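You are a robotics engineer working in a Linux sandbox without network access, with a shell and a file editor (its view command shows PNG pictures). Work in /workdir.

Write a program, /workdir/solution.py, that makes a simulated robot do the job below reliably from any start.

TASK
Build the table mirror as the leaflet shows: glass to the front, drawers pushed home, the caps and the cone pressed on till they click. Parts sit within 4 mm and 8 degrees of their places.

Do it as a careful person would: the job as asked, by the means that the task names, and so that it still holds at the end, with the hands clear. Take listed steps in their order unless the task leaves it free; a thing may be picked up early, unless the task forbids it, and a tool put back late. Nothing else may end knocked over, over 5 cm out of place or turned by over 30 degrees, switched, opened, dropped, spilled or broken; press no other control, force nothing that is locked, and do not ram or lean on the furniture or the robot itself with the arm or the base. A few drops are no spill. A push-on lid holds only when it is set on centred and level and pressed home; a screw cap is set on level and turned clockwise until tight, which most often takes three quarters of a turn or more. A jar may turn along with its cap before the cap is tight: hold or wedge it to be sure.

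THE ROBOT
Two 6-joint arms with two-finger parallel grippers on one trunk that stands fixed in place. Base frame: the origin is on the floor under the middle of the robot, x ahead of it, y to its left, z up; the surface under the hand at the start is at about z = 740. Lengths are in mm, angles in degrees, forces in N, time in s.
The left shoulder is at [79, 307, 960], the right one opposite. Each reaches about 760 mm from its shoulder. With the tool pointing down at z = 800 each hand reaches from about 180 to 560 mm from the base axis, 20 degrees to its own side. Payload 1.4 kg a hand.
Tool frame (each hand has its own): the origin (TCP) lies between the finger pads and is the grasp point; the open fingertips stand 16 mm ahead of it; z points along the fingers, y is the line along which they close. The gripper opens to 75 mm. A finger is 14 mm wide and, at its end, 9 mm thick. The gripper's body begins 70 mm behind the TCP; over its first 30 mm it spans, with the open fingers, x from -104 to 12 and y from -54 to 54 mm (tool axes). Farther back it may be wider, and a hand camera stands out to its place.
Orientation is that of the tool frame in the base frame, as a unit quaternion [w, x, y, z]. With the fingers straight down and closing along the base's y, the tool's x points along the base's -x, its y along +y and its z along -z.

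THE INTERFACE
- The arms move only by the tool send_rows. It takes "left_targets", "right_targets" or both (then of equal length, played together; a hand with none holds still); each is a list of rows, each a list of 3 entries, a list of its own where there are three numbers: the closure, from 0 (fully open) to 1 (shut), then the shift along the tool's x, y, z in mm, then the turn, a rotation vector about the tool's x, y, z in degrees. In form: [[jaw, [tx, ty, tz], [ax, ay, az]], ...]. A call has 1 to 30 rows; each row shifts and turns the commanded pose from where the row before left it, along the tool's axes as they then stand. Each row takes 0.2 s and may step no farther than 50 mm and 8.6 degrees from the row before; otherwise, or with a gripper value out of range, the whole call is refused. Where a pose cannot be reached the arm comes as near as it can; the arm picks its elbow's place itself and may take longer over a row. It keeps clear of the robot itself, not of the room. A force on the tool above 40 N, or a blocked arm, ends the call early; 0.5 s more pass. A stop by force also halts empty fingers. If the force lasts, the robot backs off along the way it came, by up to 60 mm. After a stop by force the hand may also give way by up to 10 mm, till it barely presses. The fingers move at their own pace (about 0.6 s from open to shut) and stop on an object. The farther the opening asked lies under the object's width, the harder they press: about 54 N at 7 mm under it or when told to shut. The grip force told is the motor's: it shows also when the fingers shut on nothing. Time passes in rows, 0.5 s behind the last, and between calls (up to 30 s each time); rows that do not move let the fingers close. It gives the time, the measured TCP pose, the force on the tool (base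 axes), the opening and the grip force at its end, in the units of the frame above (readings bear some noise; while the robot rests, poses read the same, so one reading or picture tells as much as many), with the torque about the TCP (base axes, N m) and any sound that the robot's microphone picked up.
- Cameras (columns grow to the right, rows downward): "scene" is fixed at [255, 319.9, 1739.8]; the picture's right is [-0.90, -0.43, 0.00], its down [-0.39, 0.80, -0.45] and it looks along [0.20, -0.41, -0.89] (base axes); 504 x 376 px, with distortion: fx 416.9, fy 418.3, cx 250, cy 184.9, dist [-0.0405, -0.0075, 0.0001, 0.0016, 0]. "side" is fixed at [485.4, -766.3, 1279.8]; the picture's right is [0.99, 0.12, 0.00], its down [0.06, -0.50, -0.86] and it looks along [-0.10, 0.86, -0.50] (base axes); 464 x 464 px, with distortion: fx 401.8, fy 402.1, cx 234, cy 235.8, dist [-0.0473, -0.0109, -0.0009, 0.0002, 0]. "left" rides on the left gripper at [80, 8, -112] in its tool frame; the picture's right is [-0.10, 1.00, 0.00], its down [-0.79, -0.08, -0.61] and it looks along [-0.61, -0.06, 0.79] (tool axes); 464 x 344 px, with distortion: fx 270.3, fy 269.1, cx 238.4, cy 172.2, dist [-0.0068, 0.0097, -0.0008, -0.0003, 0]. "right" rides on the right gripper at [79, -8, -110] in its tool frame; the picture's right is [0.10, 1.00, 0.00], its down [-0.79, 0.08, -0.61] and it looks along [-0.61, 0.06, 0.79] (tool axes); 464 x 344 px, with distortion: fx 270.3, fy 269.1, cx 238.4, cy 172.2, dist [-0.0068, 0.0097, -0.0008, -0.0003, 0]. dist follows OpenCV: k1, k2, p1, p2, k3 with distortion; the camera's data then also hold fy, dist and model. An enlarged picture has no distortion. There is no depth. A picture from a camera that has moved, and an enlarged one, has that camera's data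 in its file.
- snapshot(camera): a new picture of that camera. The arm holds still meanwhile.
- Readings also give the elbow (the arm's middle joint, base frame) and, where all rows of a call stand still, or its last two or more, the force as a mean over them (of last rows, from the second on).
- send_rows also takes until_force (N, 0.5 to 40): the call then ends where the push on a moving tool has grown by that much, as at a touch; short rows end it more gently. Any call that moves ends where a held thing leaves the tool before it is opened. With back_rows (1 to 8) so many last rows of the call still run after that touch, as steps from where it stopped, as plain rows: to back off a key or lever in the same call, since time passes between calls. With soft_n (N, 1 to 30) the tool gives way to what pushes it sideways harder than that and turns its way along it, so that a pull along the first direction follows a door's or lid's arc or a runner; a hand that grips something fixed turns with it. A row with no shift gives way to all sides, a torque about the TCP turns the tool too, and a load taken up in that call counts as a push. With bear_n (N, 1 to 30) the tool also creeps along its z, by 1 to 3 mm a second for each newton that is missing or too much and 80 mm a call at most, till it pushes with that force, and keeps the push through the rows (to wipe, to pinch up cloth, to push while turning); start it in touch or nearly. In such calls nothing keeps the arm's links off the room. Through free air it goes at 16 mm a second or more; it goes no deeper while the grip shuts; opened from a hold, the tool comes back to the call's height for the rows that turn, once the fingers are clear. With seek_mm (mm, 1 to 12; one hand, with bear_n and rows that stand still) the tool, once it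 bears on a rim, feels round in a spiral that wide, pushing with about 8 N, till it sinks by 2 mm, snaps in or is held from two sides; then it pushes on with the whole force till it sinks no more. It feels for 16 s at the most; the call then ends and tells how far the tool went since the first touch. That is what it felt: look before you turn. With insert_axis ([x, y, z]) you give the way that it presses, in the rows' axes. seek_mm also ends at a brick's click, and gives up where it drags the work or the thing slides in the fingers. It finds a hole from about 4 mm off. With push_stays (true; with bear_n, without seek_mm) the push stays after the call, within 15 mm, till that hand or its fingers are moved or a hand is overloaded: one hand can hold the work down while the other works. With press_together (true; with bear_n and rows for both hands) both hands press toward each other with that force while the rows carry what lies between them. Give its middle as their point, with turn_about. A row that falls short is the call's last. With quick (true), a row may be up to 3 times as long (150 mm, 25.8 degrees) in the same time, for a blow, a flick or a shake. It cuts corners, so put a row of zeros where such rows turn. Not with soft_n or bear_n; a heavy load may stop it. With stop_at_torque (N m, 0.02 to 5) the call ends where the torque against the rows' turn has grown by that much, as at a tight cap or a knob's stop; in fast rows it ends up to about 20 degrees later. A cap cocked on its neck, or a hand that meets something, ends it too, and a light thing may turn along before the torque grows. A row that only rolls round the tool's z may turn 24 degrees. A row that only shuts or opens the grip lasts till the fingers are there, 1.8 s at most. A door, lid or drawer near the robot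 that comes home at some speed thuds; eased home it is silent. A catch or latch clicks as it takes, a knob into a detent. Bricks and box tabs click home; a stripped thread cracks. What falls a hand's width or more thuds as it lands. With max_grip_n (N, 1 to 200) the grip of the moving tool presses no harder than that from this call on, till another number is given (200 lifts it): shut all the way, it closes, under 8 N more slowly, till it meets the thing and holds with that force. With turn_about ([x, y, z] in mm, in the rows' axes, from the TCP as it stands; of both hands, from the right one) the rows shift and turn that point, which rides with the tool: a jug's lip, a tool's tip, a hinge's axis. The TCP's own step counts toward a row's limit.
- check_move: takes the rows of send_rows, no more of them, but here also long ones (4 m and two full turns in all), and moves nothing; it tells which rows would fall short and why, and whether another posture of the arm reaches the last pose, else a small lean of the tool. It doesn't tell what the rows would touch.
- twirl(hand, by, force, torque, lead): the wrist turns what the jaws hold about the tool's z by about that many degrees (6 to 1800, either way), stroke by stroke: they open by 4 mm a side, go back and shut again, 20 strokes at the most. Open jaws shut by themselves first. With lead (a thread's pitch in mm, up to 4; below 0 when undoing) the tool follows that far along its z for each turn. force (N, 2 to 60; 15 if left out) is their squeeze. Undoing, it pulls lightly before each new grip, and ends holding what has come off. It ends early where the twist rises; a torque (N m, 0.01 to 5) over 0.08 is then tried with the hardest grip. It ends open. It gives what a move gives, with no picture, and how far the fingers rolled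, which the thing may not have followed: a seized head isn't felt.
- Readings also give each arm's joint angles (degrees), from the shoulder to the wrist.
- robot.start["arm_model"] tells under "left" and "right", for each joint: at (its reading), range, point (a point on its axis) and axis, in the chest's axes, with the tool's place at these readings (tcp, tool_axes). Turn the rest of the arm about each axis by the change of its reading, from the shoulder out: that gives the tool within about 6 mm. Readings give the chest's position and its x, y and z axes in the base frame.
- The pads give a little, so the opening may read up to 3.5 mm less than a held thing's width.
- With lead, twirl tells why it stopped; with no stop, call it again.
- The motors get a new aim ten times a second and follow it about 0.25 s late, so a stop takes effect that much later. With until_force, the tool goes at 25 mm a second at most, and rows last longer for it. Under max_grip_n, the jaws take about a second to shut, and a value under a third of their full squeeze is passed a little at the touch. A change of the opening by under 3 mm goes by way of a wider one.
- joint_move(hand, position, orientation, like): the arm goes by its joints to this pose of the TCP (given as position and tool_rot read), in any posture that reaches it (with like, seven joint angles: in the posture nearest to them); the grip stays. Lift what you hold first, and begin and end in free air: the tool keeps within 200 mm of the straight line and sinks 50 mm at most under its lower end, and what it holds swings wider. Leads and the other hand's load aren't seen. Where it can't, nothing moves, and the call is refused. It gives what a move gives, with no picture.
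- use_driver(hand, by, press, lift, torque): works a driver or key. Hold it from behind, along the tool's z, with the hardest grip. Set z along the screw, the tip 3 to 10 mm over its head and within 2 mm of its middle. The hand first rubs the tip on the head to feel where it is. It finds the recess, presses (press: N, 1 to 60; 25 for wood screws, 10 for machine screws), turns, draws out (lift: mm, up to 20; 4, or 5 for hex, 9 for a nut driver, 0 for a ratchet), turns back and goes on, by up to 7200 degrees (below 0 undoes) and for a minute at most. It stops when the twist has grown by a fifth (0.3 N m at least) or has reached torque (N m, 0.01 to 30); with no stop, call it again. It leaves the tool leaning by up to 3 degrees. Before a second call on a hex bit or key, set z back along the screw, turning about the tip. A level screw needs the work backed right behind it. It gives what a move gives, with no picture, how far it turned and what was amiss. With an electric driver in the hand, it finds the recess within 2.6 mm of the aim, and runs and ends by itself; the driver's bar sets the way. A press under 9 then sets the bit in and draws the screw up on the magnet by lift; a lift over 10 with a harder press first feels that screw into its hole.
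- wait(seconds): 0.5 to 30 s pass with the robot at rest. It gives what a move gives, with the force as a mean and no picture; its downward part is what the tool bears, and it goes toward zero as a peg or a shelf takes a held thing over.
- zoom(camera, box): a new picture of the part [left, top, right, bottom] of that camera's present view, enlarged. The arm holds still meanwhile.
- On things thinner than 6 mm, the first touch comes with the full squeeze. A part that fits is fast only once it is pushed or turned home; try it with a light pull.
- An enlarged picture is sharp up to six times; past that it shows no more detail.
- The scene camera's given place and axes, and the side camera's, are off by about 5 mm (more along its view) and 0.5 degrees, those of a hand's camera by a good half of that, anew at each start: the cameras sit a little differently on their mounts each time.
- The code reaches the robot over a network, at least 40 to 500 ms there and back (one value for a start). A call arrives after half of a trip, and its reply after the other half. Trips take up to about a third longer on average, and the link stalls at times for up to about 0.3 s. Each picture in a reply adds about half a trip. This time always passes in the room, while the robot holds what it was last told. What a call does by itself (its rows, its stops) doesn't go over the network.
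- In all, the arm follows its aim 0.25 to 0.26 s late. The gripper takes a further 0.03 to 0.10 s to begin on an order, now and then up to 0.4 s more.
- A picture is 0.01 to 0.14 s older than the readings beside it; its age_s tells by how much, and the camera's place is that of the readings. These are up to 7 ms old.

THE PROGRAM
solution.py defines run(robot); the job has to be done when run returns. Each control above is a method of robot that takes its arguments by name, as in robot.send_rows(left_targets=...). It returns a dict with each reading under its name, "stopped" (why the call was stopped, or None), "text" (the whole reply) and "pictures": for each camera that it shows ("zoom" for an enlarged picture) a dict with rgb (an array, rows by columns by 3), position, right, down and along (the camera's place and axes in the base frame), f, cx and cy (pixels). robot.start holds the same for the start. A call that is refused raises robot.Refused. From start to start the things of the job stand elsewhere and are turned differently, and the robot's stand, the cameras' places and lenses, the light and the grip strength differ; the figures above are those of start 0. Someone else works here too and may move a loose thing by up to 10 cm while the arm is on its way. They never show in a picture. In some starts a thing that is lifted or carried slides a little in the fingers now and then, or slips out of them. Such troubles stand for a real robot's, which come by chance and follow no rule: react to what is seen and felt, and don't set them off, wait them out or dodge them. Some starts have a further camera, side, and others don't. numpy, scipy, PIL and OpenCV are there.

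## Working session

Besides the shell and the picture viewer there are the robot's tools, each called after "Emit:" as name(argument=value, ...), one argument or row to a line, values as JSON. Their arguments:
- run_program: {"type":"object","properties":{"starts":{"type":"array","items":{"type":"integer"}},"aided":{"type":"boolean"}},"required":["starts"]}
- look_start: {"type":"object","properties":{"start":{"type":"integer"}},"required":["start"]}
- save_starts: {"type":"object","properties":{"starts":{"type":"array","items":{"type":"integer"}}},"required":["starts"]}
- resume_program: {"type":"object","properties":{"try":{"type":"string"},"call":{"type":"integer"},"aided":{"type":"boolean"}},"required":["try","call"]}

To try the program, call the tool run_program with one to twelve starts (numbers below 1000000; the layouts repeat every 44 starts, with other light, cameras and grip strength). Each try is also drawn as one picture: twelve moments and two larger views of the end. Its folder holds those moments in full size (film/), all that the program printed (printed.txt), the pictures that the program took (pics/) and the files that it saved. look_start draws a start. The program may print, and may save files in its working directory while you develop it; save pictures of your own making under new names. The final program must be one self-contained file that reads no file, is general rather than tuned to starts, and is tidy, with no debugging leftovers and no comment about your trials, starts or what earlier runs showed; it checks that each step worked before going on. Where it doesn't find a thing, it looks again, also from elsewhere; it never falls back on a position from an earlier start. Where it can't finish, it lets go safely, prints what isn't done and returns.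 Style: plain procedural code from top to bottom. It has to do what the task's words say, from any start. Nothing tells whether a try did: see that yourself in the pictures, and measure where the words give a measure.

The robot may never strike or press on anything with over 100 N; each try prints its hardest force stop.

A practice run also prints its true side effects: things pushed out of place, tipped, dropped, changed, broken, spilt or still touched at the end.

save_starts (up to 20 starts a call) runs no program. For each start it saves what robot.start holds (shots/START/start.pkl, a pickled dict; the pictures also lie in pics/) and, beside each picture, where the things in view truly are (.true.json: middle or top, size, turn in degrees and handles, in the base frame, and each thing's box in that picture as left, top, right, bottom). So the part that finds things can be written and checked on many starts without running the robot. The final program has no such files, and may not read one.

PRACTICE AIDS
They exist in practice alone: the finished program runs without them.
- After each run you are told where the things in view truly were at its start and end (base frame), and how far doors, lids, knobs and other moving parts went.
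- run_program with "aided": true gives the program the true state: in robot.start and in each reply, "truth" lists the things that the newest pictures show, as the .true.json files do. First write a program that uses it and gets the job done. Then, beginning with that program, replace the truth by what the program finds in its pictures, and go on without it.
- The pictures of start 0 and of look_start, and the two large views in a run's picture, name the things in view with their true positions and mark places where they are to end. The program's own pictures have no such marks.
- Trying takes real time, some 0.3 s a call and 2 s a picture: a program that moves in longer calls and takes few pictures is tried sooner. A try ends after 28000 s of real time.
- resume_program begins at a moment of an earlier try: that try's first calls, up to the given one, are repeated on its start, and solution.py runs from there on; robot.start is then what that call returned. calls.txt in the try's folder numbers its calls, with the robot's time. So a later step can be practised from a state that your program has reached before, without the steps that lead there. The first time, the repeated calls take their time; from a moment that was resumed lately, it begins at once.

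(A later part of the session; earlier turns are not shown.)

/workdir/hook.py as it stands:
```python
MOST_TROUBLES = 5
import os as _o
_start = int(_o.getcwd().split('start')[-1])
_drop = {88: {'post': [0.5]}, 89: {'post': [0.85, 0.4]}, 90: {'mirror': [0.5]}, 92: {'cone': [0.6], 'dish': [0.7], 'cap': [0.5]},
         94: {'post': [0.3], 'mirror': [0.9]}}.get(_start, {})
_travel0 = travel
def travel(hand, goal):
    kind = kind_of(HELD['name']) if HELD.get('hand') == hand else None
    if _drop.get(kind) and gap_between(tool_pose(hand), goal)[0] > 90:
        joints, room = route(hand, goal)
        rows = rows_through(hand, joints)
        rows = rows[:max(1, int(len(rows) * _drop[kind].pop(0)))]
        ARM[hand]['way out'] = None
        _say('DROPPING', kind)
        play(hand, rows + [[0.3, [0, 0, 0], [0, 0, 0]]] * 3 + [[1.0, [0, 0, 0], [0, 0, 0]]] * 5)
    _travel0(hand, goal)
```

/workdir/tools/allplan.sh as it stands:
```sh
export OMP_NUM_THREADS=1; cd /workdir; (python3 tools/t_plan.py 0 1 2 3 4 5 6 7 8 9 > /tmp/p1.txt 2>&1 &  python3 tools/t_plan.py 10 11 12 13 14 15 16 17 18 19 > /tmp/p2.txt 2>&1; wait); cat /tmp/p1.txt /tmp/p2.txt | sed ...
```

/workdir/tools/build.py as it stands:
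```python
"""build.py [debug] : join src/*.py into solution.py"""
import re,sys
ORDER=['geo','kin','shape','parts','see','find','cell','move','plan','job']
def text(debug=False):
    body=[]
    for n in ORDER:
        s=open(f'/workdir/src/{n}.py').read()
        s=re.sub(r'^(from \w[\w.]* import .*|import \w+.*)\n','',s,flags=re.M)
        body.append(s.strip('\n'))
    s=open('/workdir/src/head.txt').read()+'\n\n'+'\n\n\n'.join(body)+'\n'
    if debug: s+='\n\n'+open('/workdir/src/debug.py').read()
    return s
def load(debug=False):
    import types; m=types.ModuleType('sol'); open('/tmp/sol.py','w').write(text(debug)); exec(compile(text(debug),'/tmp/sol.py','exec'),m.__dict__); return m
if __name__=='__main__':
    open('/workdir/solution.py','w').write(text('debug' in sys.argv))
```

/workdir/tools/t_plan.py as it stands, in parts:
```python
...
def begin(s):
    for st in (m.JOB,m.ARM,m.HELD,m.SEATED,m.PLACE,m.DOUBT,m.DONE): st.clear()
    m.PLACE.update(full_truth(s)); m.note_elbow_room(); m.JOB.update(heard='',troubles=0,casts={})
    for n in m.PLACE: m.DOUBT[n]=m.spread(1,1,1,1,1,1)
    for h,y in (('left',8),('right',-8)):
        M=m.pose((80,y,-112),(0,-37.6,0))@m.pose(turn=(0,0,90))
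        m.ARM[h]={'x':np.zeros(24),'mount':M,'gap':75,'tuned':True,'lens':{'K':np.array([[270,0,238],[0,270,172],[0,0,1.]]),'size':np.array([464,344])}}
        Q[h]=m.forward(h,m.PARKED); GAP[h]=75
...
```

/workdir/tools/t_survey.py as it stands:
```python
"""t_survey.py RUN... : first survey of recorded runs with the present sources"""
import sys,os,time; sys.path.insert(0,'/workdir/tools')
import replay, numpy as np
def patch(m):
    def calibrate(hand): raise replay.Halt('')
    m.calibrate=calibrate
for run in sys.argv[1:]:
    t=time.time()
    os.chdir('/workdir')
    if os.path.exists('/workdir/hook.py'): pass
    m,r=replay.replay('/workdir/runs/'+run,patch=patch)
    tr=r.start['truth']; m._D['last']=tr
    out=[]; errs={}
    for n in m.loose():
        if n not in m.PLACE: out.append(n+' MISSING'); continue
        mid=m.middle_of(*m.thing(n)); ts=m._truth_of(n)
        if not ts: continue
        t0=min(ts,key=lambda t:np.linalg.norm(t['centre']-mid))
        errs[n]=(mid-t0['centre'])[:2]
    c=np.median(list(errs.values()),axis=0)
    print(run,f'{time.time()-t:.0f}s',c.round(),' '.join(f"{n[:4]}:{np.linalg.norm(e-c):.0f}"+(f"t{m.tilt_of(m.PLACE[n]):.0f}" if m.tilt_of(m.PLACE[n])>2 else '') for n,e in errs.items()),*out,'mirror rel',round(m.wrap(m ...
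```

```bash
cd /workdir; cat src/find.py; cat src/head.txt
```

```text
from see import *
from parts import *


# ---------------------------------------------------------------- finding the parts in a view

PLACE, DOUBT = {}, {}      # pose and covariance of each thing that is found
SEATED = {}                # the parts that are on the chest, with their poses in its frame
UNSURE = set()             # the parts that were lost and have only been seen from afar since
PHANTOMS = []              # where a part seemed to be and was not
PARTS = ['chest', 'mirror', 'post 1', 'post 2', *DRAWERS, 'dish', 'cone', 'cap 1', 'cap 2']
FOUND = 0.33               # least score of a fit that counts
TRUNK = (SHAPES['trunk'], np.eye(4))


def thing(name):
    return shape_of(name), PLACE[name]


def riders_of(name):
    """What moves along with a thing, as (shape, pose in its frame)."""
    return [(shape_of(n), T) for n, T in SEATED.items() if name == 'chest']


def screens(but=(), grow=1.5):
    """What may hide a thing, as (shape, pose, margin)."""
    return [thing(name) + (grow,) for name in PLACE if name != 'board' and name not in but]


def lies_flat(name):
    return name in PLACE and tilt_of(PLACE[name]) > 45


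def body_of(name):
    """The names that move as one with a thing."""
    return [name, *SEATED] if name == 'chest' else [name]


def unsteady():
    """The parts on the chest whose places there are not sure."""
    return [name for name in SEATED if name not in DONE or name == 'mirror']


def firm_body(name):
    return [thing(other) for other in body_of(name) if other not in unsteady()]


def leeway(name, across, turn):
    """A covariance for a thing that may have been pushed about on what it stands on."""
    upright = kind_of(name) in ROUND and PLACE[name][2, 2] > 0.9
    tilt = turn * (0.04 if name == 'chest' else 0.15)
    return spread(across, across, 0.15 * across, tilt, tilt, 0.01 if upright else turn)


def settle_on(name, T, cov):
    PLACE[name] = T
    DOUBT[name] = cov + leeway(name, 0.6, 0.4)
    if name == 'chest':
        level, doubt = support(shape_of(name), pose(T[:3, 3], (0, 0, yaw_of(T))))
        PLACE[name] = level if doubt[0] < 1 else T
        PLACE.update({rider: PLACE[name] @ seat for rider, seat in SEATED.items()})


def set_on_chest(name, seat):
    SEATED[name], PLACE[name] = seat, PLACE['chest'] @ seat


def unseat(name):
    """Count a part that was on the chest as loose again."""
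    DONE.discard(name)
    if SEATED.pop(name, None) is not None:
        DOUBT[name] = leeway(name, 2, 2) + spread(0, 0, 1.5, 2, 2, 0)


def forget(name):
    for lost in body_of(name):
        PLACE.pop(lost, None)


def covered(view, things, grow, but=None):
    """Mask of the pixels on the things' solids, but for those of one colour."""
    mask = np.zeros(view['rgb'].shape[:2], np.uint8)
    for shape, T in things:
        for solid, colour in zip(shape['solids'], shape['colours']):
            uv, depth = project(view, apply(T, solid))
            if depth.min() > 10 and colour != but:
                cv2.fillConvexPoly(mask, cv2.convexHull(uv.round().astype(np.int32)), 1)
    return cv2.dilate(mask, np.ones((2 * grow + 1,) * 2, np.uint8)) > 0


def cast_seen(view, others):
    """The camera's colour cast, as the felt shows it where nothing hides it."""
    pts = apply(PLACE['board'], box(np.linspace(-280, 280, 40), np.linspace(-130, 130, 20), (0,)))
    pts = pts[in_picture(view, project(view, pts)[0])]
    u, v = project(view, pts[unhidden(view, pts, [], others)])[0].round().astype(int).T
    a, b, light = (channel[v, u] for channel in chroma(view['rgb']))
    offs, cast = np.c_[a, b][(light > 3.7) & (light < 5.2)] - COLOURS['felt'][:2], view['cast']
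    for gate in (0.13, 0.09, 0.09):
        felt = offs[(np.abs(offs - cast) < gate).all(axis=1)]
        if len(felt) > max(30, 0.25 * len(offs)):
            cast = np.median(felt, axis=0).tolist()
    return cast


def find_board(view):
    """The pose of the rectangle that best matches the felt in the view, or None, and the colour cast under which it does."""
    cell, n, best = 5.0, 301, (0.2, None, (0, 0))
    grid = box((np.arange(n) - n // 2) * cell, (np.arange(n) - n // 2) * cell, (0,))
    frames = [pose((450, 0, FELT_Z), (0, 0, yaw)) for yaw in range(-135, -44, 3)]
    maps = [project(view, apply(T, grid))[0].reshape(n, n, 2).astype(np.float32) for T in frames]
    for cast in ((0, 0), (0.08, -0.08), (-0.08, 0.08), (-0.07, -0.07)):
        tinted = dict(view, cast=cast)
        felt = colour_map(tinted, 'felt')
        fills = [cv2.blur(cv2.remap(felt, at, None, cv2.INTER_LINEAR), (int(300 / cell), int(600 / cell))) for at in maps]
        frame, spot = divmod(np.argmax(fills), n * n)
        T = frames[frame] @ pose(grid[spot])
        fit = locate([tinted], [(SHAPES['board'], T)], [TRUNK + (15,)], spread(12, 12, 2, 0.3, 0.3, 2.5), 3000)
        best = max(best, (fit['score'], fit['move'] @ T, cast), key=lambda option: option[0])
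    return best[1:]


def find_ledge(view):
    """The shift at which a fixed camera's view shows the front edge of the robot's trunk."""
    ledge, cov = [[(SHAPES['ledge'], np.eye(4))]], spread(9, 0.01, 0.01, 0.01, 0.01, 0.5)
    fits = [adjust([view], ledge, [EXACT], [], np.array([160.0, 0, 860]), cov, [pose((x, 0, 0)), np.eye(4)], (1.6, 1.3, 1.1))
            for x in range(-18, 19, 6)]
    return max(fits, key=lambda fit: fit['share'][0] - (fit['moves'][0][0, 3] / 40) ** 2)['moves'][0]


def lies_over(name, point):
    return name in PLACE and (np.abs(apply(inv(PLACE[name]), point)[:2]) < shape_of(name)['half'][:2]).all()


def support(shape, T):
    """The pose let down on what is under it, and its doubt in height and tilt."""
    corners = apply(T, shape['corners'])
    over = (np.abs(apply(inv(PLACE['board']), corners)[:, :2]) - (300, 150)).max(axis=1)
    down = shifted(T, (0, 0, -corners[:, 2].min() + shape['feet'] * max(T[2, 2], 0)))
    for name, height in TOPS.items():
        if shape is not shape_of(name) and lies_over(name, middle_of(shape, T)):
            return shifted(down, (0, 0, FELT_Z + height)), (2.0 if name == 'chest' else 7.0, 4.0, 4.0)
    if over.max() < 8 or over.min() > 0:
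        return shifted(down, (0, 0, FELT_Z if over.min() < 0 else TABLE_Z)), (0.3, 0.4, 0.4)
    tilt = 0.6 * np.degrees(np.arctan(8 / np.ptp(shape['corners'][:, :2], axis=0).min() * 2))
    return shifted(down, (0, 0, FELT_Z - 2)), (2.0, tilt, tilt)


def blobs(view, name, count):
    """The rays to where the most of a thing's colour lies that no known thing accounts for, near the board."""
    colour, size, height = PATCHES[kind_of(name)]
    white = colour == 'white'
    like = colour_map(view, colour or name.split()[0]) * ~covered(view, [s[:2] for s in screens()], 1, None if white else 'white')
    if 'mask' in view:
        like *= ~view['mask']
    rows, cols = like.shape
    pixels = box(np.arange(cols), np.arange(rows), (0,))[:, :2]
    where = at_height(view, pixels, FELT_Z + height)
    near = (np.abs(apply(inv(PLACE['board']), where)[:, :2]) < ((330, 215) if white else (420, 330))).all(axis=1)
    scale = view['K'][0, 0] / np.median(project(view, where[near])[1]) if near.any() else 1.0
    fine, coarse = (cv2.GaussianBlur(like, (0, 0), s * size * scale) for s in (0.3, 0.8))
    like = (fine - 0.8 * coarse) * near.reshape(cols, rows).T
    peaks = (like == cv2.dilate(like, np.ones((int(0.8 * size * scale) | 1,) * 2, np.uint8))) & (like > 0.02)
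    peaks = np.flatnonzero(peaks.T)
    peaks = peaks[np.argsort(-like.T.ravel()[peaks])[:count]]
    return [(spot, view['cam'][:3, 3] - spot) for spot in where[peaks]]


def spots_on(rays, height):
    """Where the rays, each a point and a direction, pass so high over the felt or over the chest."""
    low, high = ([p + d * (FELT_Z + top + height - p[2]) / d[2] for p, d in rays] for top in (0, CHEST_TOP))
    return [spot for spot in low if not lies_over('chest', spot)] + [spot for spot in high if lies_over('chest', spot)]


def guesses(name, rays, fallen):
    """Poses, with covariances, in which a thing may stand in the stand or on the rays, or lie there after a fall."""
    shape, kind = shape_of(name), kind_of(name)
    out = [(PLACE['stand'] @ seat, spread(1.5, 1.5, 0.5, 2, 2, 2)) for seat in STAND_SEATS.get(kind, []) if 'stand' in PLACE]
    across = 0.15 * PATCHES[kind][1] + 2
    for turn in [(0, 0, 0)] * (fallen or kind not in STAND_SEATS) + FALLEN.get(kind, []) * fallen:
        step = 360 if kind in ROUND and turn[0] % 180 == 0 else 30 if kind in ROUND else 15
        height = np.ptp(apply(pose(turn=turn), shape['corners'])[:, 2]) / 2 if fallen else PATCHES[kind][2]
        for spot in spots_on(rays, height):
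            for yaw in range(0, 360, step):
                T = pose(turn=(0, 0, yaw)) @ pose(turn=turn)
                T, doubt = support(shape, shifted(T, spot - apply(T, shape['middle'])))
                doubt = np.maximum(doubt, np.array([3, 5, 5]) * any(turn))
                out.append((T, spread(across, across, *doubt, 0.4 * step if step < 360 else 0.01)))
    return out


def seek(views, name, rays, fallen):
    """Search the views for a thing, and settle on the pose that the most of its edges speak for."""
    forget(name)
    shape, others = shape_of(name), screens()
    body = [(shape, np.eye(4))] + riders_of(name)
    taken = [middle_of(*thing(other)) for other in PLACE if other not in ('board', 'stand')]
    ranked, tried, best = [], [], 0
    for T, cov in guesses(name, rays, fallen):
        if all(np.linalg.norm(middle_of(shape, T) - p) > 12 for p in taken + PHANTOMS):
            for score, M in search(views[-1], moved(T, body), others, middle_of(shape, T), cov, 300, keep=0):
                ranked.append((score + 0.03 * T[2, 2], M @ T, cov))
    for _, T, cov in sorted(ranked, key=lambda r: -r[0]):
        if len(tried) < (14 if fallen else 5) and not any(np.less(gap_between(T, other), (8, 25)).all() for other in tried):
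            tried.append(T)
            fit = locate(views, moved(T, body), others, cov, 600)
            whole = sum(outline(view, moved(T, body), border=-500)[2].sum() for view in views)
            merit = fit['amount'] * (fit['score'] * (1 + 0.05 * T[2, 2]) - 0.3)
            phantom = any(np.linalg.norm(middle_of(shape, fit['move'] @ T) - p) < 8 + shape['radius'] / 3 for p in PHANTOMS)
            if fit['score'] * min(1, 1.4 * fit['amount'] / whole) > FOUND and merit > best and not phantom:
                best = merit
                settle_on(name, fit['move'] @ T, fit['cov'])


def joined(tiles, pts, mm_per_px):
    """One view of the space round the points, upright to the board, from pictures of one fixed camera."""
    eye, middle = tiles[0]['cam'][:3, 3], (pts.min(axis=0) + pts.max(axis=0)) / 2
    along = unit(middle - eye)
    down = unit(np.cross(along, PLACE['board'][:3, 0]))
    cam = shifted(np.eye(4), eye)
    cam[:3, :3] = np.c_[np.cross(down, along), down, along]
    f = np.linalg.norm(middle - eye) / mm_per_px
    c = apply(inv(cam), pts)
    uv = f * c[:, :2] / c[:, 2:]
    K = np.array([[f, 0, -uv[:, 0].min()], [0, f, -uv[:, 1].min()], [0, 0, 1]])
    size = tuple(int(n) for n in np.ptp(uv, axis=0))
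    total = weight = 0
    for tile in tiles:
        H = K @ cam[:3, :3].T @ tile['cam'][:3, :3] @ np.linalg.inv(tile['K'])
        inset = [np.minimum(np.arange(n), np.arange(n)[::-1]) for n in tile['size'][::-1]]
        w = (np.minimum.outer(*inset).clip(0, 25) * (tile['K'][0, 0] / f) ** 6).astype(np.float32)
        w = cv2.warpPerspective(w, H, size)[..., None] + 1e-12
        total = total + w * cv2.warpPerspective(tile['rgb'], H, size, flags=cv2.INTER_CUBIC, borderMode=cv2.BORDER_REPLICATE)
        weight = weight + w
    return view_of((total / weight).astype(np.uint8), K, cam)
"""Build the table mirror as the leaflet shows.

The fixed camera finds the parts by laying their shapes on its pictures. The hand cameras then tell where
the hands truly are, and guide each part into its seat.
"""
import cv2
import numpy as np
from scipy.linalg import block_diag
from scipy.spatial import ConvexHull
from scipy.spatial.transform import Rotation
```

```bash
cd /workdir; sed -i "s/m.JOB.update(heard='',troubles=0,casts={})/m.JOB.update(heard='',troubles=0,casts={},drops={})/" tools/t_plan.py; time sh tools/allplan.sh | cut -c1-260
```

```text
0 dish:Lp12c2 > ches:Rp12c5 >@(448,-86,-129) purp:Lp30c1 /l[.3,.4] gree:Lp30c0 /r[-.6,.2] pink:Lp30c2 /r[-.6,.2] cone:Rp12c0 dish:Lp22c0 post:Rp24c0 post:Rp24c0 mirr:Rp15l5c2 cap :Rp37c1 cap :Rp22c0 OK 19s n436
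1 dish:Lp22c3 > ches:Lp12c7 >@(462,91,-95) pink:Lp24c3 /r[-.5,.4] gree:Lp18c5 /r[-.5,.4] purp:Lp15c1 > purp:Lp24c2 /r[-.0,.3] cone:Lp12c0 dish:Lp12c0 post:Lp24c0 post:Rp24c0 mirr:Rp45l0c1 cap :Lp22c0 cap :Lp22c0 OK 14s n455
2 ches:Rp12c6 >@(480,9,-93) pink:Lp30c0 /r[-.3,.2] gree:Lp30c1 /r[-.5,.4] purp:Lp30c0 /r[-.0,.3] cone:Rp12c0 dish:Lp44c2 post:Rp48c1 post:Rp24c0 mirr:Rp45l5c1 cap :Rp22c0 cap :Lp30c1 OK 10s n409
3 dish:Lp37c3 > ches:Lp24c13 >@(463,2,-92) pink:Lp24c2 /r[-.3,.4] gree:Lp15c2 > gree:Lp30c1 /r[-.6,.2] purp:Lp15c0 > purp:Rp24c1 /l[.6,.2] cone:Rp12c0 dish:Lp12c0 post:Lp36c1 post:Rp24c0 mirr:Rp45l0c0 cap :Rp22c0 cap :Lp22c0 OK 13s n474
4 purp:Lp24c2 /l[.3,.4] pink:Lp30c0 /l[-.3,.4] gree:Lp24c1 /l[-.3,.4] cone:Rp12c0 dish:Lp30c1 post:Lp36c1 post:Rp24c0 mirr:Rp30l0c0 cap :Rp12c0 cap :Lp22c1 OK 17s n386
5 dish:Lp12c2 > ches:Lp12c11 >@(469,45,-91) pink:Lp30c2 /r[-.3,.4] gree:Lp15c2 > gree:Lp30c1 /r[-.6,.2] purp:Lp15c0 > purp:Rp30c0 /l[.3,.4] cone:Rp12c0 dish:Lp12c0 post:Lp24c0 post:Rp24c0 mirr:Rp45l0c0 cap :Rp30c1 cap :Lp22c0 OK 13s n475
6 dish:Lp12c2 > ches:Lp12c3 >@(484,42,-94) pink:Lp24c1 /r[-.5,.4] purp:Lp30c2 /r[-.0,.3] gree:Lp30c1 /r[-.5,.4] cone:Rp12c0 dish:Lp12c0 post:Lp36c1 post:Rp24c0 mirr:Rp45l0c1 cap :Rp30c1 cap :Lp30c1 OK 10s n431
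7 dish:Lp12c1 > ches:Lp24c6 >@(477,48,-90) pink:Lp30c2 /r[-.3,.4] gree:Lp18c4 /r[-.6,.2] purp:Lp18c3 /r[-.3,.4] cone:Rp12c0 dish:Lp12c0 post:Lp36c1 post:Rp24c0 mirr:Rp56l0c1 cap :Rp30c1 cap :Lp22c0 OK 11s n430
8 ches:Rp12c5 >@(485,-62,-89) purp:Rp24c1 /l[.5,.4] gree:Lp24c1 /r[-.3,.2] pink:Lp15c0 > pink:Lp30c0 /r[-.3,.2] cone:Rp12c0 dish:Lp37c1 post:Rp36c1 post:Rp24c0 mirr:Rp-30l5c1 cap :Rp22c1 cap :Rp30c1 OK 11s n434
9 dish:Lp12c6 > ches:Lp12c11 >@(485,-1,-91) pink:Lp15c2 > pink:Lp30c0 /r[-.3,.4] gree:Lp18c4 /r[-.6,.2] purp:Lp18c3 /r[-.0,.3] cone:Rp12c0 dish:Lp12c0 post:Lp48c1 post:Rp24c0 mirr:Rp45l0c1 cap :Rp22c1 cap :Lp30c1 OK 12s n453
10 dish:Lp12c3 > ches:Lp36c12 >@(473,54,-90) purp:Lp30c0 /r[-.0,.3] gree:Lp15c1 > gree:Lp24c1 /r[-.6,.2] pink:Lp30c3 /r[-.6,.2] cone:Rp12c0 dish:Lp12c0 post:Lp48c1 post:Rp24c0 mirr:Rp45l5c2 cap :Rp30c1 cap :Lp22c0 OK 18s n453
11 ches:Lp12c9 >@(502,16,28) ches:Lp12c8 >@(471,-19,-92) pink:Lp30c0 /r[-.3,.2] gree:Lp30c1 /r[-.3,.4] purp:Lp30c0 /r[-.0,.3] cone:Rp12c0 dish:Rp37c2 post:Rp36c1 post:Rp24c0 mirr:Rp45l12c5 cap :Rp44c1 cap :Rp37c1 OK 12s n431
12 ches:Rp12c10 >@(463,-96,-90) pink:Lp24c0 /r[-.3,.2] gree:Lp24c2 /r[-.3,.2] purp:Rp24c1 /l[.5,.4] cone:Rp12c0 dish:Lp30c1 post:Rp24c0 post:Rp24c0 mirr:Rp30l15c8 cap :Rp44c1 cap :Rp22c0 OK 13s n420
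13 dish:Lp12c1 > ches:Rp12c18 >@(458,39,-92) pink:Lp15c3 > pink:Rp24c2 /l[.3,.2] gree:Lp15c2 > gree:Lp24c2 /r[-.6,.2] purp:Lp15c1 > purp:Lp18c2 /r[-.3,.4] cone:Rp12c0 dish:Lp12c0 post:Lp24c0 post:Rp24c0 mirr:Rp45l0c0 cap :Rp22c0 cap :Lp22c0 OK 15s n498
14 ches:Rp24c12 >@(464,-62,-89) purp:Lp24c1 /r[-.0,.3] gree:Lp24c0 /r[-.3,.2] pink:Lp15c2 > pink:Lp24c1 /r[-.3,.2] cone:Rp12c0 dish:Lp37c1 post:Rp24c0 post:Rp24c0 mirr:Rp30l9c4 cap :Rp37c1 cap :Rp30c1 OK 14s n436
15 dish:Lp12c0 > ches:Lp24c5 >@(496,86,-89) pink:Lp30c0 /r[-.3,.4] purp:Lp24c2 /r[-.3,.4] gree:Lp24c1 /r[-.5,.4] cone:Lp22c1 dish:Lp12c0 post:Lp24c1 post:Rp36c1 mirr:Rp56l0c1 cap :Lp30c1 cap :Lp22c1 OK 11s n429
16 dish:Rp22c5 > ches:Rp12c22 >@(397,39,-90) pink:Lp12c7 /r[-.3,.0] purp:Lp-12c8 > purp:Rp12c7 /l[.3,.0] gree:Lp-12c8 > gree:Lp12c7 /r[-.3,.0] cone:Rp-12c9 dish:Lp12c0 post:Lp24c0 post:Rp24c0 mirr:Rp30l0c0 cap :Rp-12c1 cap :Lp-12c1 [Trouble: the left hand has 
17 dish:Rp12c7 > ches:Lp24c5 >@(440,-60,-130) pink:Lp30c0 /r[-.6,.2] purp:Lp30c3 /r[-.3,.2] gree:Lp30c0 /r[-.6,.2] cone:Rp12c0 dish:Rp30c3 post:Rp24c0 post:Rp24c0 mirr:Rp30l5c1 cap :Rp44c1 cap :Rp30c1 OK 26s n439
18 ches:Rp12c5 >@(443,-100,-129) purp:Lp24c1 /l[.3,.4] gree:Lp30c0 /r[-.6,.2] pink:Lp30c4 /r[-.6,.2] cone:Rp12c0 dish:Rp37c3 post:Rp24c0 post:Rp24c0 mirr:Rp15l5c1 cap :Rp44c1 cap :Rp22c0 OK 18s n412
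19 ches:Rp12c17 >@(469,28,-90) pink:Lp30c2 > pink:Rp30c0 /l[.0,.3] purp:Lp15c1 > purp:Lp30c0 /r[-.3,.4] gree:Lp15c0 > gree:Lp30c0 /r[-.6,.2] cone:Rp12c0 dish:Lp12c0 post:Lp36c1 post:Rp24c0 mirr:Rp45l0c0 cap :Rp22c1 cap :Lp22c0 OK 13s n475
real	2m44.962s
user	4m45.137s
sys	0m7.493s
```

```bash
cd /workdir; cat src/move.py; cat src/debug.py | sed -n 1,216p | cut -c1-220
```

```text
from cell import *


# ---------------------------------------------------------------- keeping clear

def block(xs, ys, zs):
    return make_shape([(box(xs, ys, zs), '')], step=200, skin_step=500)


# the table, the board, and the space beside the board in which other things may stand (in the board's frame)
GROUND = [block((-900, 900), (-200, 900), (-90, -8)), block((-300, 300), (-150, 150), (-20, 0))]
LEFT_OF = [block((-400, 0), (-140, 330), (-8, 85)), block((-400, -50), (-140, 330), (-8, 142))]
RIGHT_OF = block((0, 400), (-200, 330), (-8, 45))
BEHIND = make_shape([(np.vstack([box((-260, 280), (0, 300), (-8,)), box((-260, 280), (70, 300), (260,))]), '')],
                    step=200, skin_step=500)


def note_elbow_room():
    """The table is bare as far out as a part lies on it, and a little farther."""
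    pts = np.vstack([apply(inv(PLACE['board']) @ PLACE[name], shape_of(name)['corners']) for name in PLACE if name != 'board'])
    left, back = JOB.get('elbow room', (-325, 195))
    JOB['elbow room'] = min(left, pts[:, 0].min() - 34), max(back, pts[:, 1].max() + 25)


def hand_at(hand, T, gap):
    return gripper_at(T, gap, 'hulls') + [(SHAPES['bracket'], T), (SHAPES['camera'], T @ ARM[hand]['mount'])]


def room_round(pieces, but=(), far=25.0):
    """Least distance, up to far, of the (shape, pose) pieces from the things and from what is beside the board."""
    probes = np.vstack([apply(T, shape['probes']) for shape, T in pieces])
    left, back = JOB['elbow room']
    walls = [(LEFT_OF[0], (left, 0, 0)), (LEFT_OF[1], (left, 0, 0)), (RIGHT_OF, (335, 0, 0)), (BEHIND, (0, back, 0))]
    return min([distance_to(shape, PLACE['board'] @ pose(at), probes, far) + 4 for shape, at in walls]
               + [distance_between(piece, thing(name), far) for piece in pieces for name in PLACE
                  if name != 'board' and name not in but])


def over_ground(pieces):
    probes = np.vstack([apply(T, shape['probes']) for shape, T in pieces])
    return min(distance_to(shape, PLACE['board'], probes) for shape in GROUND)


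def arm_room(hand, T, but=()):
    """Least distance of the wrist and the forearm from the things."""
    frames = links(hand, inverse(hand, T))
    elbow, wrist, last = (frames[i][:3, 3] for i in (2, 3, 4))
    pts = np.array([last, wrist, 0.7 * wrist + 0.3 * elbow])
    return min(distance_to(*thing(name), pts, 80) for name in PLACE if name not in but) - 42


def trunk_room(hand, T):
    """Least distance of the hand from the robot's trunk, as the hand truly lies and as the robot reads it."""
    return min(distance_to(*TRUNK, apply(at, shape['probes'])) - spare - (13 if k < 3 else 0)
               for tool, spare in ((T, 3), (forward(hand, joints_for(hand, T)), 0))
               for k, (shape, at) in enumerate(hand_at(hand, tool, 75) + load_of(hand, tool)))


def arms_apart(hand, T):
    """Least distance of the arm with its tool at T from the other arm."""
    chains = []
    for side, tool in ((hand, T), (OTHER[hand], tool_pose(OTHER[hand]))):
        elbow, wrist, last = (frame[:3, 3] for frame in links(side, inverse(side, tool))[2:5])
        chains.append(np.vstack([elbow, (elbow + wrist) / 2, wrist, last, apply(tool, [(-44, 0, -85), (40, 0, -115), (0, 0, -20)])]))
    return np.linalg.norm(chains[0][:, None] - chains[1], axis=2).min() - 130


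def clearance(hand, T):
    pieces = hand_at(hand, T, ARM[hand]['gap']) + load_of(hand, T)
    return min(room_round(pieces), over_ground(pieces), arm_room(hand, T), trunk_room(hand, T), arms_apart(hand, T))


# ---------------------------------------------------------------- moving

def aim_of(hand):
    """The joint readings that the arm would have if it touched nothing."""
    return read_joints(hand) if ARM[hand].get('aim') is None else ARM[hand]['aim']


def jaw_of(hand):
    return 1 - ARM[hand]['gap'] / 75 if HELD.get('hand') != hand else 1.0


def still_held():
    return read_gap(HELD['hand']) > max(HELD['way']['width'] - 5.5, 1.0)


def rows_through(hand, joints):
    rows, last = [], forward(hand, aim_of(hand))
    for q in joints:
        T = forward(hand, q)
        rows.append([float(jaw_of(hand)), (inv(last) @ T)[:3, 3].tolist(), rotvec(inv(last) @ T).tolist()])
        last = T
    return rows


def play(hand, rows, **options):
    """Send the rows; tells whether they were stopped at a touch that was asked for."""
    ARM[hand]['aim'] = None
    for first in range(0, len(rows), 30):
        reply = command('send_rows', **{hand + '_targets': rows[first:first + 30]}, **options)
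        stopped = reply['stopped']
        if "would meet the robot's body" in reply['text']:
            raise Trouble(f'the {hand} hand came too near the trunk')
        if HELD.get('hand') == hand and not still_held():
            JOB['drops'][HELD['name']] = [(middle_of(shape_of(HELD['name']), held_pose()), UP)]
            raise Trouble(f"the {HELD['name']} has left the fingers")
        if stopped and 'until_force' not in options:
            raise Trouble(f'the {hand} arm was stopped: {stopped}')
        if stopped:
            return True
    return False


def line(A, B, step):
    distance, angle = gap_between(A, B)
    n = int(max(distance / step, angle / min(5, step / 4))) + 1
    return np.array([blend(A, B, (i + 1) / n) for i in range(n)])


def slide(hand, *stops, step=12.0, **options):
    """Go straight from each true pose to the next."""
    stops = [pose_at(hand, aim_of(hand)), *stops]
    poses = np.vstack([line(A, B, step) for A, B in zip(stops, stops[1:])])
    return play(hand, rows_through(hand, joints_for(hand, poses)), **options)


def push(hand, *stops, step=3.0):
    """Aim at the poses though something may be in the way; gives how far the soft arm stays behind the last."""
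    slide(hand, *stops, step=step)
    ARM[hand]['aim'] = joints_for(hand, stops[-1])
    return stops[-1][:3, 3] - tool_pose(hand)[:3, 3]


def move_to(hand, T, step=12.0, within=1.3):
    """Go straight to T and take up what the soft joints leave over."""
    for _ in range(3):
        distance, angle = gap_between(tool_pose(hand), T)
        if distance < within and angle < within / 1.5:
            break
        slide(hand, T, step=step)


def set_gap(hand, gap):
    ARM[hand]['gap'], aim = float(np.clip(gap, 0, 75)), ARM[hand].get('aim')
    play(hand, [[jaw_of(hand), [0, 0, 0], [0, 0, 0]]])
    ARM[hand]['aim'] = aim


def toward_shoulder(hand, T):
    return unit((BASE_X - T[0, 3], SIDE[hand] * BASE_Y - T[1, 3], 0))


def raised(hand, T, height):
    """T lifted by the height; where the joints ask for it, drawn toward the shoulder or lifted less."""
    inward = toward_shoulder(hand, T)
    options = sorted(box(np.linspace(0, height, 8), range(0, 200, 10), (0,)), key=lambda o: 3 * o[0] + o[1])
    poses = np.array([shifted(T, (height - less) * UP + d * inward) for less, d, _ in options])
    return poses[np.minimum(margin_of(joints_for(hand, poses)), 3).argmax()]


def leg(hand, qa, qb, step=24.0):
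    """Joint angles from one posture to another: along a straight line where the joints allow it."""
    joints = np.vstack([qa, joints_for(hand, line(pose_at(hand, qa), pose_at(hand, qb), step))])
    if np.abs(np.diff(joints, axis=0)).max() < 12 and margin_of(joints).min() > min(margin_of(joints[[0, -1]]).min(), 4) - 1:
        return joints[1:]
    turn = np.abs(qb - qa)
    return np.linspace(qa, qb, int(max(turn[:3].sum() * 8 / step, turn.sum() / 7)) + 2)[1:]


def route(hand, goal):
    """The lowest way to the goal that keeps clear, as joint angles, with its least clearance."""
    start = tool_pose(hand)
    enough = min(16, clearance(hand, start) - 2, clearance(hand, goal) - 2)
    top, best = max(start[2, 3], goal[2, 3]), (-99.0, None)
    for height in (None, 0, 25, 50, 85, 125, 170):
        stops = [] if height is None else [raised(hand, T, top + height - T[2, 3]) for T in (start, goal)]
        postures = [read_joints(hand)] + [joints_for(hand, T) for T in stops + [goal]]
        joints = np.vstack([leg(hand, a, b) for a, b in zip(postures, postures[1:])])
        room = 99.0
        for q in joints:
            room = min(room, clearance(hand, pose_at(hand, q)))
            if room < best[0]:
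                break
        best = max(best, (room, joints), key=lambda b: b[0])
        if best[0] >= enough:
            break
    return best[1], best[0] - min(enough, 5)


def travel(hand, goal):
    joints, room = route(hand, goal)
    if room < 0:
        raise Trouble(f'the {hand} hand has no free way')
    ARM[hand]['way out'] = None
    play(hand, rows_through(hand, joints))
    if HELD.get('hand') != hand and abs(read_gap(hand) - ARM[hand]['gap']) > 4:
        set_gap(hand, ARM[hand]['gap'])


def park(hand):
    if np.abs(read_joints(hand) - PARKED).max() < 4:
        return
    if 'board' in PLACE:
        travel(hand, pose_at(hand, PARKED))
    else:
        play(hand, rows_through(hand, np.linspace(read_joints(hand), PARKED, 24)[1:]))


def viewpoint(hand, spot, distances, headings, pitches=(0, 12, 24)):
    """A free pose from which the hand's camera sees the spot a little above the fingers, or None."""
    for heading, distance, pitch in box(headings, distances, pitches):
        T = tool_down((0, 0, 0), heading, pitch)
        T = shifted(T, spot - apply(T @ ARM[hand]['mount'], distance * unit((0, -0.2, 1))))
        if margin_of(joints_for(hand, T)) > 8 and clearance(hand, T) > 20:
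            return T
    return None


def stand_off(hand, T):
    """A free pose above T, and near it."""
    ahead = unit(T[:3, :3] @ (-1, 0, 1) * (1, 1, 0))
    for up, on in sorted(box((45, 80, 120), (0, -40, 40), (0,))[:, :2], key=np.linalg.norm):
        at = raised(hand, shifted(T, on * ahead), up)
        if margin_of(joints_for(hand, at)) > 2 and clearance(hand, at) > 12:
            return at
    return T


def watch(T):
    """Bring the free hand to where it best sees, from another side, the load of the tool at T."""
    holder, hand = HELD['hand'], OTHER[HELD['hand']]
    load = load_of(holder, T)
    middle, others = middle_of(*load[0]), [part + (1.2,) for part in gripper_at(T, read_gap(holder))] + screens()

    def worth(at):
        rays = (unit(middle - apply(tool, ARM[side]['mount'][:3, 3])) for side, tool in ((holder, T), (hand, at)))
        return outline(sight_of(hand, at), load, others)[2].sum() * np.linalg.norm(np.cross(*rays))

    ARM[hand]['gap'], spot = 75, (middle + middle_of(*thing('chest'))) / 2
    poses = [viewpoint(hand, spot, (420, 480, 360), [-SIDE[hand] * heading], (32, 22, 42)) for heading in (50, 35, 65, 20, 80)]
    poses = [at for at in poses if at is not None]
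    if not poses:
        raise Trouble(f'the {hand} hand finds no place to watch from')
    travel(hand, max(poses, key=worth))
# ================================================================ development only
import pickle as _pk, time as _time, os as _os, traceback as _tb, zlib as _zl
np.set_printoptions(precision=1, suppress=True, linewidth=220)
_D = {'n': 0, 'log': None, 'rec': None, 'truth': {}, 'looks': 0, 't0': _time.time(), 'views': [], 'depth': 0}


def _say(*a):
    if _D['log'] is None:
        _D['log'] = open('debug.txt', 'w')
    print(f"[{_D['n']}]", *a, file=_D['log'], flush=True)


def _truth_of(name):
    key = {'chest': 'chest', 'mirror': 'round', 'drawer': name.split()[0] + ' mini', 'post': 'mirror post', 'cap': 'post cap',
           'dish': 'dish', 'cone': 'cone', 'stand': 'stand', 'board': 'board'}[kind_of(name)]
    return [t for t in _D.get('last', []) if key in t['name']]


def _rel(name, T):
    """estimate and truth in the chest's frame"""
    if 'chest' not in PLACE and HELD.get('name') != 'chest':
        return ''
    C = PLACE.get('chest', T)
    mid = lambda n, X: apply(X, (0, 0, 37) if n == 'chest' else shape_of(n)['middle'])
    est = mid(name, T)
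    if name == 'chest':
        tr = _truth_of(name)
        return f"est {est} y{yaw_of(T):.1f} t{tilt_of(T):.1f}" + (f" true {tr[0]['centre']} y{tr[0]['yaw']} t{tr[0]['tilt']}" if tr else '')
    out = f"inchest {apply(inv(C), T[:3, 3])} r{rotvec(inv(C) @ T)}"
    tc, tr = _truth_of('chest'), _truth_of(name)
    if tc and tr:
        off = np.array(tc[0]['centre']) - mid('chest', C)
        t = min(tr, key=lambda t: np.linalg.norm(t['centre'] - off - est))
        out += f" err {(est + off - t['centre']) @ C[:3, :3]} ttilt {t.get('tilt')}"
    return out


_command = command
def command(control, **kw):
    if not _os.environ.get('REPLAY'):
        with open('states.pkl', 'ab') as f:
            _pk.dump((_D['n'], {k: v for k, v in JOB.items() if k not in ('robot', 'now', 'views', 'screens')}, ARM, HELD, SEATED, PLACE, DOUBT, DONE, UNSURE), f)
    _D['n'] += 1
    r = _command(control, **kw)
    if _D['rec'] is None:
        _D['rec'] = open('replies.pkl', 'wb') if not _os.environ.get('REPLAY') else False
        if _D['rec']:
            _pk.dump(JOB['robot'].start, _D['rec'])
    if _D['rec']:
        slim = dict(r, pictures={c: dict(p, rgb=cv2.imencode('.png', p['rgb'])[1]) for c, p in r.get('pictures', {}).items()})
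        _pk.dump((control, kw, slim), _D['rec']); _D['rec'].flush()
    if r.get('truth'):
        _D['last'] = r['truth']
    if control in ('send_rows', 'wait'):
        h = 'left' if 'left_targets' in kw else 'right'
        rows = kw.get(h + '_targets', [])
        opts = {k: v for k, v in kw.items() if 'targets' not in k}
        extra = {k: v for k, v in r.items() if not k.startswith(('left', 'right', 'chest')) and k not in ('text', 'clock', 'pictures', 'truth') and v}
        net = np.sum([row[1] for row in rows], axis=0) @ read_pose(h)[:3, :3].T if rows else 0
        _say(f"  {h[0]} {len(rows)} d{net} {opts or ''} p{np.array(r[h + '_position'])} F{np.array(r[h + '_force'])} gap {r[h + '_finger_gap']} {extra or ''}")
    return r


_take_view = take_view
def take_view(camera, box=None):
    v = _take_view(camera, box)
    _D['views'].append(v)
    return v


def _overlay(view, things, others, text=''):
    im = view['rgb'][..., ::-1].copy()
    if things:
        pts, _, _, owner = outline(view, things, others, 5)
        for p in project(view, pts)[0]:
            cv2.circle(im, (int(p[0] * 16), int(p[1] * 16)), 8, (0, 255, 255), -1, cv2.LINE_AA, 4)
    cv2.putText(im, text, (3, 14), 0, 0.45, (255, 255, 255), 1)
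    return im


_match_room = match_room
def match_room(*a):
    _D['fit'] = _match_room(*a)
    return _D['fit']


_locate = locate
def locate(*a, **k):
    r = _locate(*a, **k)
    _D.setdefault('loc', []).append(f"{r['score']:.2f}({r['share']:.2f},{r['colour']:.2f},{r['amount']:.0f})")
    return r


_look = look
def look(hand, name='board', *a, **k):
    _D['views'], _D['loc'], _D['fit'] = [], [], None
    before, was, held = tool_pose(hand), dict(PLACE), HELD.get('T')
    t = _time.time()
    verdict = _look(hand, name, *a, **k)
    T, fit = tool_pose(hand), _D['fit']
    _say(f"LOOK {hand[0]} {name} {verdict} fix {as_vector(T @ inv(before), T[:3, 3])[:3]}"
         + (f" m {fit['matched']:.0f}/{fit['amount'].sum():.0f}" if fit else ''), *_D['loc'])
    if name != 'board' and verdict == 'found':
        d = as_vector(PLACE[name] @ inv(was[name]), middle_of(*thing(name)))
        _say(f"   {name} moved{' MUCH' if abs(d).max() > 2 else ''} {d} {_rel(name, PLACE[name])}")
    if HELD.get('hand') == hand:
        d = as_vector(HELD['T'] @ inv(held), np.zeros(3))
        _say(f"   held {HELD['name']} slid{' MUCH' if abs(d).max() > 2.5 else ''} {d} {_rel(HELD['name'], T @ HELD['T'])}")
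    ims = [_overlay(v, [thing(n) for n in PLACE] + load_of(hand, T), [p + (1.0,) for h in SIDE for p in gripper_at(tool_pose(h), read_gap(h))],
                    f"{_D['n']} {name}") for v in JOB['views']]
    _os.makedirs('dbg', exist_ok=True)
    cv2.imwrite(f"dbg/{_D['n']:04d}.jpg", np.hstack([im[:344] if len(im) >= 344 else np.pad(im, ((0, 344 - len(im)), (0, 0), (0, 0))) for im in ims]), [1, 90])
    return verdict


_look_across = look_across
def look_across(hand, near):
    _D['views'], _D['loc'] = [], []
    before = held_pose()
    _look_across(hand, near)
    d = as_vector(held_pose() @ inv(before), near.mean(axis=0)).reshape(2, 3) @ PLACE['chest'][:3, :3]
    _say(f"ACROSS {hand[0]}", *_D['loc'], f"held {HELD['name']} by {d.ravel()} {_rel(HELD['name'], held_pose())}")
    h = HELD['hand']
    cv2.imwrite(f"dbg/{_D['n']:04d}.jpg", _overlay(_D['views'][0], [thing(n) for n in PLACE] + load_of(h, tool_pose(h)),
                [p + (1.0,) for h in SIDE for p in gripper_at(tool_pose(h), read_gap(h))], f"{_D['n']} across"), [1, 90])


_measure = measure
def measure(name, *a):
    _D['loc'] = []
    at, score, plain = _measure(name, *a)
    _say('MEASURE', name, plain, *_D['loc'], 'NONE' if score < FOUND else
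         f"off {middle_of(shape_of(name), at) - middle_of(shape_of(name), seat_near(name, at))} " + _rel(name, PLACE['chest'] @ at))
    return at, score, plain


_push = push
def push(hand, *a, **k):
    lag = _push(hand, *a, **k)
    _say('   lag', lag @ PLACE['chest'][:3, :3] if 'chest' in PLACE else lag)
    return lag


_went_in = went_in
def went_in(name, *a):
    r = _went_in(name, *a)
    _say('WENT_IN' if r else 'STUCK', name, JOB['heard'].split())
    return r


_take_stock = take_stock
def take_stock(view, names):
    _D['loc'] = []
    r = _take_stock(view, names)
    _say('STOCK missing', [n for n in names if n not in PLACE], '; '.join(f"{n} {_rel(n, PLACE[n])}" for n in PLACE if n == 'chest'))
    _os.makedirs('dbg', exist_ok=True)
    cv2.imwrite(f"dbg/{_D['n']:04d}s.jpg", _overlay(view, [thing(n) for n in PLACE], []), [1, 90])
    return r


_seek = seek
def seek(views, name, *a):
    _D['loc'] = []
    _seek(views, name, *a)
    _say('SEEK', name, len(views), *_D['loc'], f"at {middle_of(*thing(name))} up {PLACE[name][:3, 2]} t{tilt_of(PLACE[name]):.0f} true "
         + str([(t['centre'], t['tilt']) for t in _truth_of(name)]) if name in PLACE else 'NONE')
    if len(views) > 1 or 'told' in views[0] and views[0].get('shaded'):
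        cv2.imwrite(f"dbg/{_D['n']:04d}e.jpg", np.hstack([_overlay(v, [thing(name)] if name in PLACE else [], [], name) for v in views]), [1, 90])


def _traced(name):
    inner = globals()[name]
    def outer(*a, **k):
        _say(name.upper(), *[x for x in a if isinstance(x, str)],
             *[f"{x['hand']} pitch {x['way']['pitch']} w {x['way']['width']} cost {x['cost']:.1f}"
               for x in a if isinstance(x, dict) and 'way' in x], f"t={_time.time() - _D['t0']:.0f}")
        try:
            return inner(*a, **k)
        except Trouble as e:
            if not getattr(e, 'said', False):
                _say('TROUBLE', e); e.said = True
            raise
    globals()[name] = outer


for _n in ('survey', 'calibrate', 'take', 'approach', 'line_up', 'let_go', 'put_down', 'set_chest', 'push_home', 'bring', 'recover', 'inspect', 'centre_mirror', 'next_step', 'examine'):
    if _n in globals():
        _traced(_n)

def restore(robot, run_dir, n):
    """state of an earlier try after its call n"""
    with open(f'/workdir/runs/{run_dir}/states.pkl', 'rb') as f:
        while True:
            st = _pk.load(f)
            if st[0] == n:
                break
    for store, saved in zip((JOB, ARM, HELD, SEATED, PLACE, DOUBT, DONE, UNSURE), st[1:]):
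        store.clear()
        store.update(saved)
    JOB.update(robot=robot, now=robot.start, heard='', troubles=0); JOB.setdefault('drops', {}); JOB.setdefault('casts', {})
    _D['n'] = n
    cv2.setNumThreads(1)
    if 'left_position' not in robot.start:
        command('wait', seconds=0.5)


_run = run
def run(robot):
    try:
        if _os.path.exists('/workdir/hook.py'):
            exec(open('/workdir/hook.py').read(), globals())
        _run(robot)
    except Exception:
        _say(_tb.format_exc())
        print('CRASH', _tb.format_exc().splitlines()[-1])
    _say(f"END t={_time.time() - _D['t0']:.0f} cpu={_time.process_time():.0f}")
```

```bash
cd /workdir; mv hook.py v/hook_032.py; export OMP_NUM_THREADS=1; (timeout 500 python3 tools/t_survey.py 032_start104 032_start148 032_start60 032_start88 > /tmp/s1.txt 2>&1 & timeout 500 python3 tools/t_survey.py 032_start89 032_start90 032_start92 032_start94 > /tmp/s2.txt 2>&1; wait); cat /tmp/s1.txt /tmp/s2.txt | cut -c1-220; df -h /workdir | tail -1; du -sh runs
```

```text
032_start104 4s [ 1. -1.] ches:2 gree:2 pink:3 purp:3 stan:1 mirr:2 post:1 post:0 dish:3t17 cone:1 cap :0 cap :0 mirror rel 0

032_start148 5s [ 1. -3.] ches:1 gree:2 pink:2 purp:2 stan:1 mirr:1 post:1t2 post:0 dish:1 cone:1 cap :2 cap :3 mirror rel 0

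032_start60 5s [4. 0.] ches:2 gree:12 pink:2 purp:3 stan:0 mirr:1 post:1t4 post:1t2 dish:2 cone:2 cap :2 cap :1 mirror rel 0

032_start88 5s [ 2. -2.] ches:1 gree:3 pink:3 purp:2 mirr:2 post:2t3 post:1 dish:1 cone:1 cap :1 cap :1 mirror rel 0

032_start89 4s [ 1. -4.] ches:1 gree:0 pink:0 purp:1 stan:1 mirr:1 post:1t3 post:1 dish:1 cone:1 cap :1 cap :0 mirror rel 0

032_start90 5s [  2. -10.] ches:1 gree:1 pink:1 purp:1 mirr:1 post:1 post:1 dish:1 cone:1 cap :1 cap :1 mirror rel 0

032_start92 5s [1. 1.] ches:1 gree:1 pink:1 purp:1 stan:1 mirr:2 post:2t4 post:2t2 dish:1t24 cone:0 cap :0 cap :1 mirror rel 0

032_start94 4s [ 1. -3.] ches:2 gree:2 pink:4t7 purp:2 stan:1 mirr:2 post:3t2 post:2 dish:1t17 cone:1 cap :0 cap :0 mirror rel 0
/dev/vda        252G  7.7G   74G  10% /
5.9G	runs
```

```bash
cd /workdir; python3 tools/build.py debug; cp -r src v/src_033
```

```text
(no output)
```

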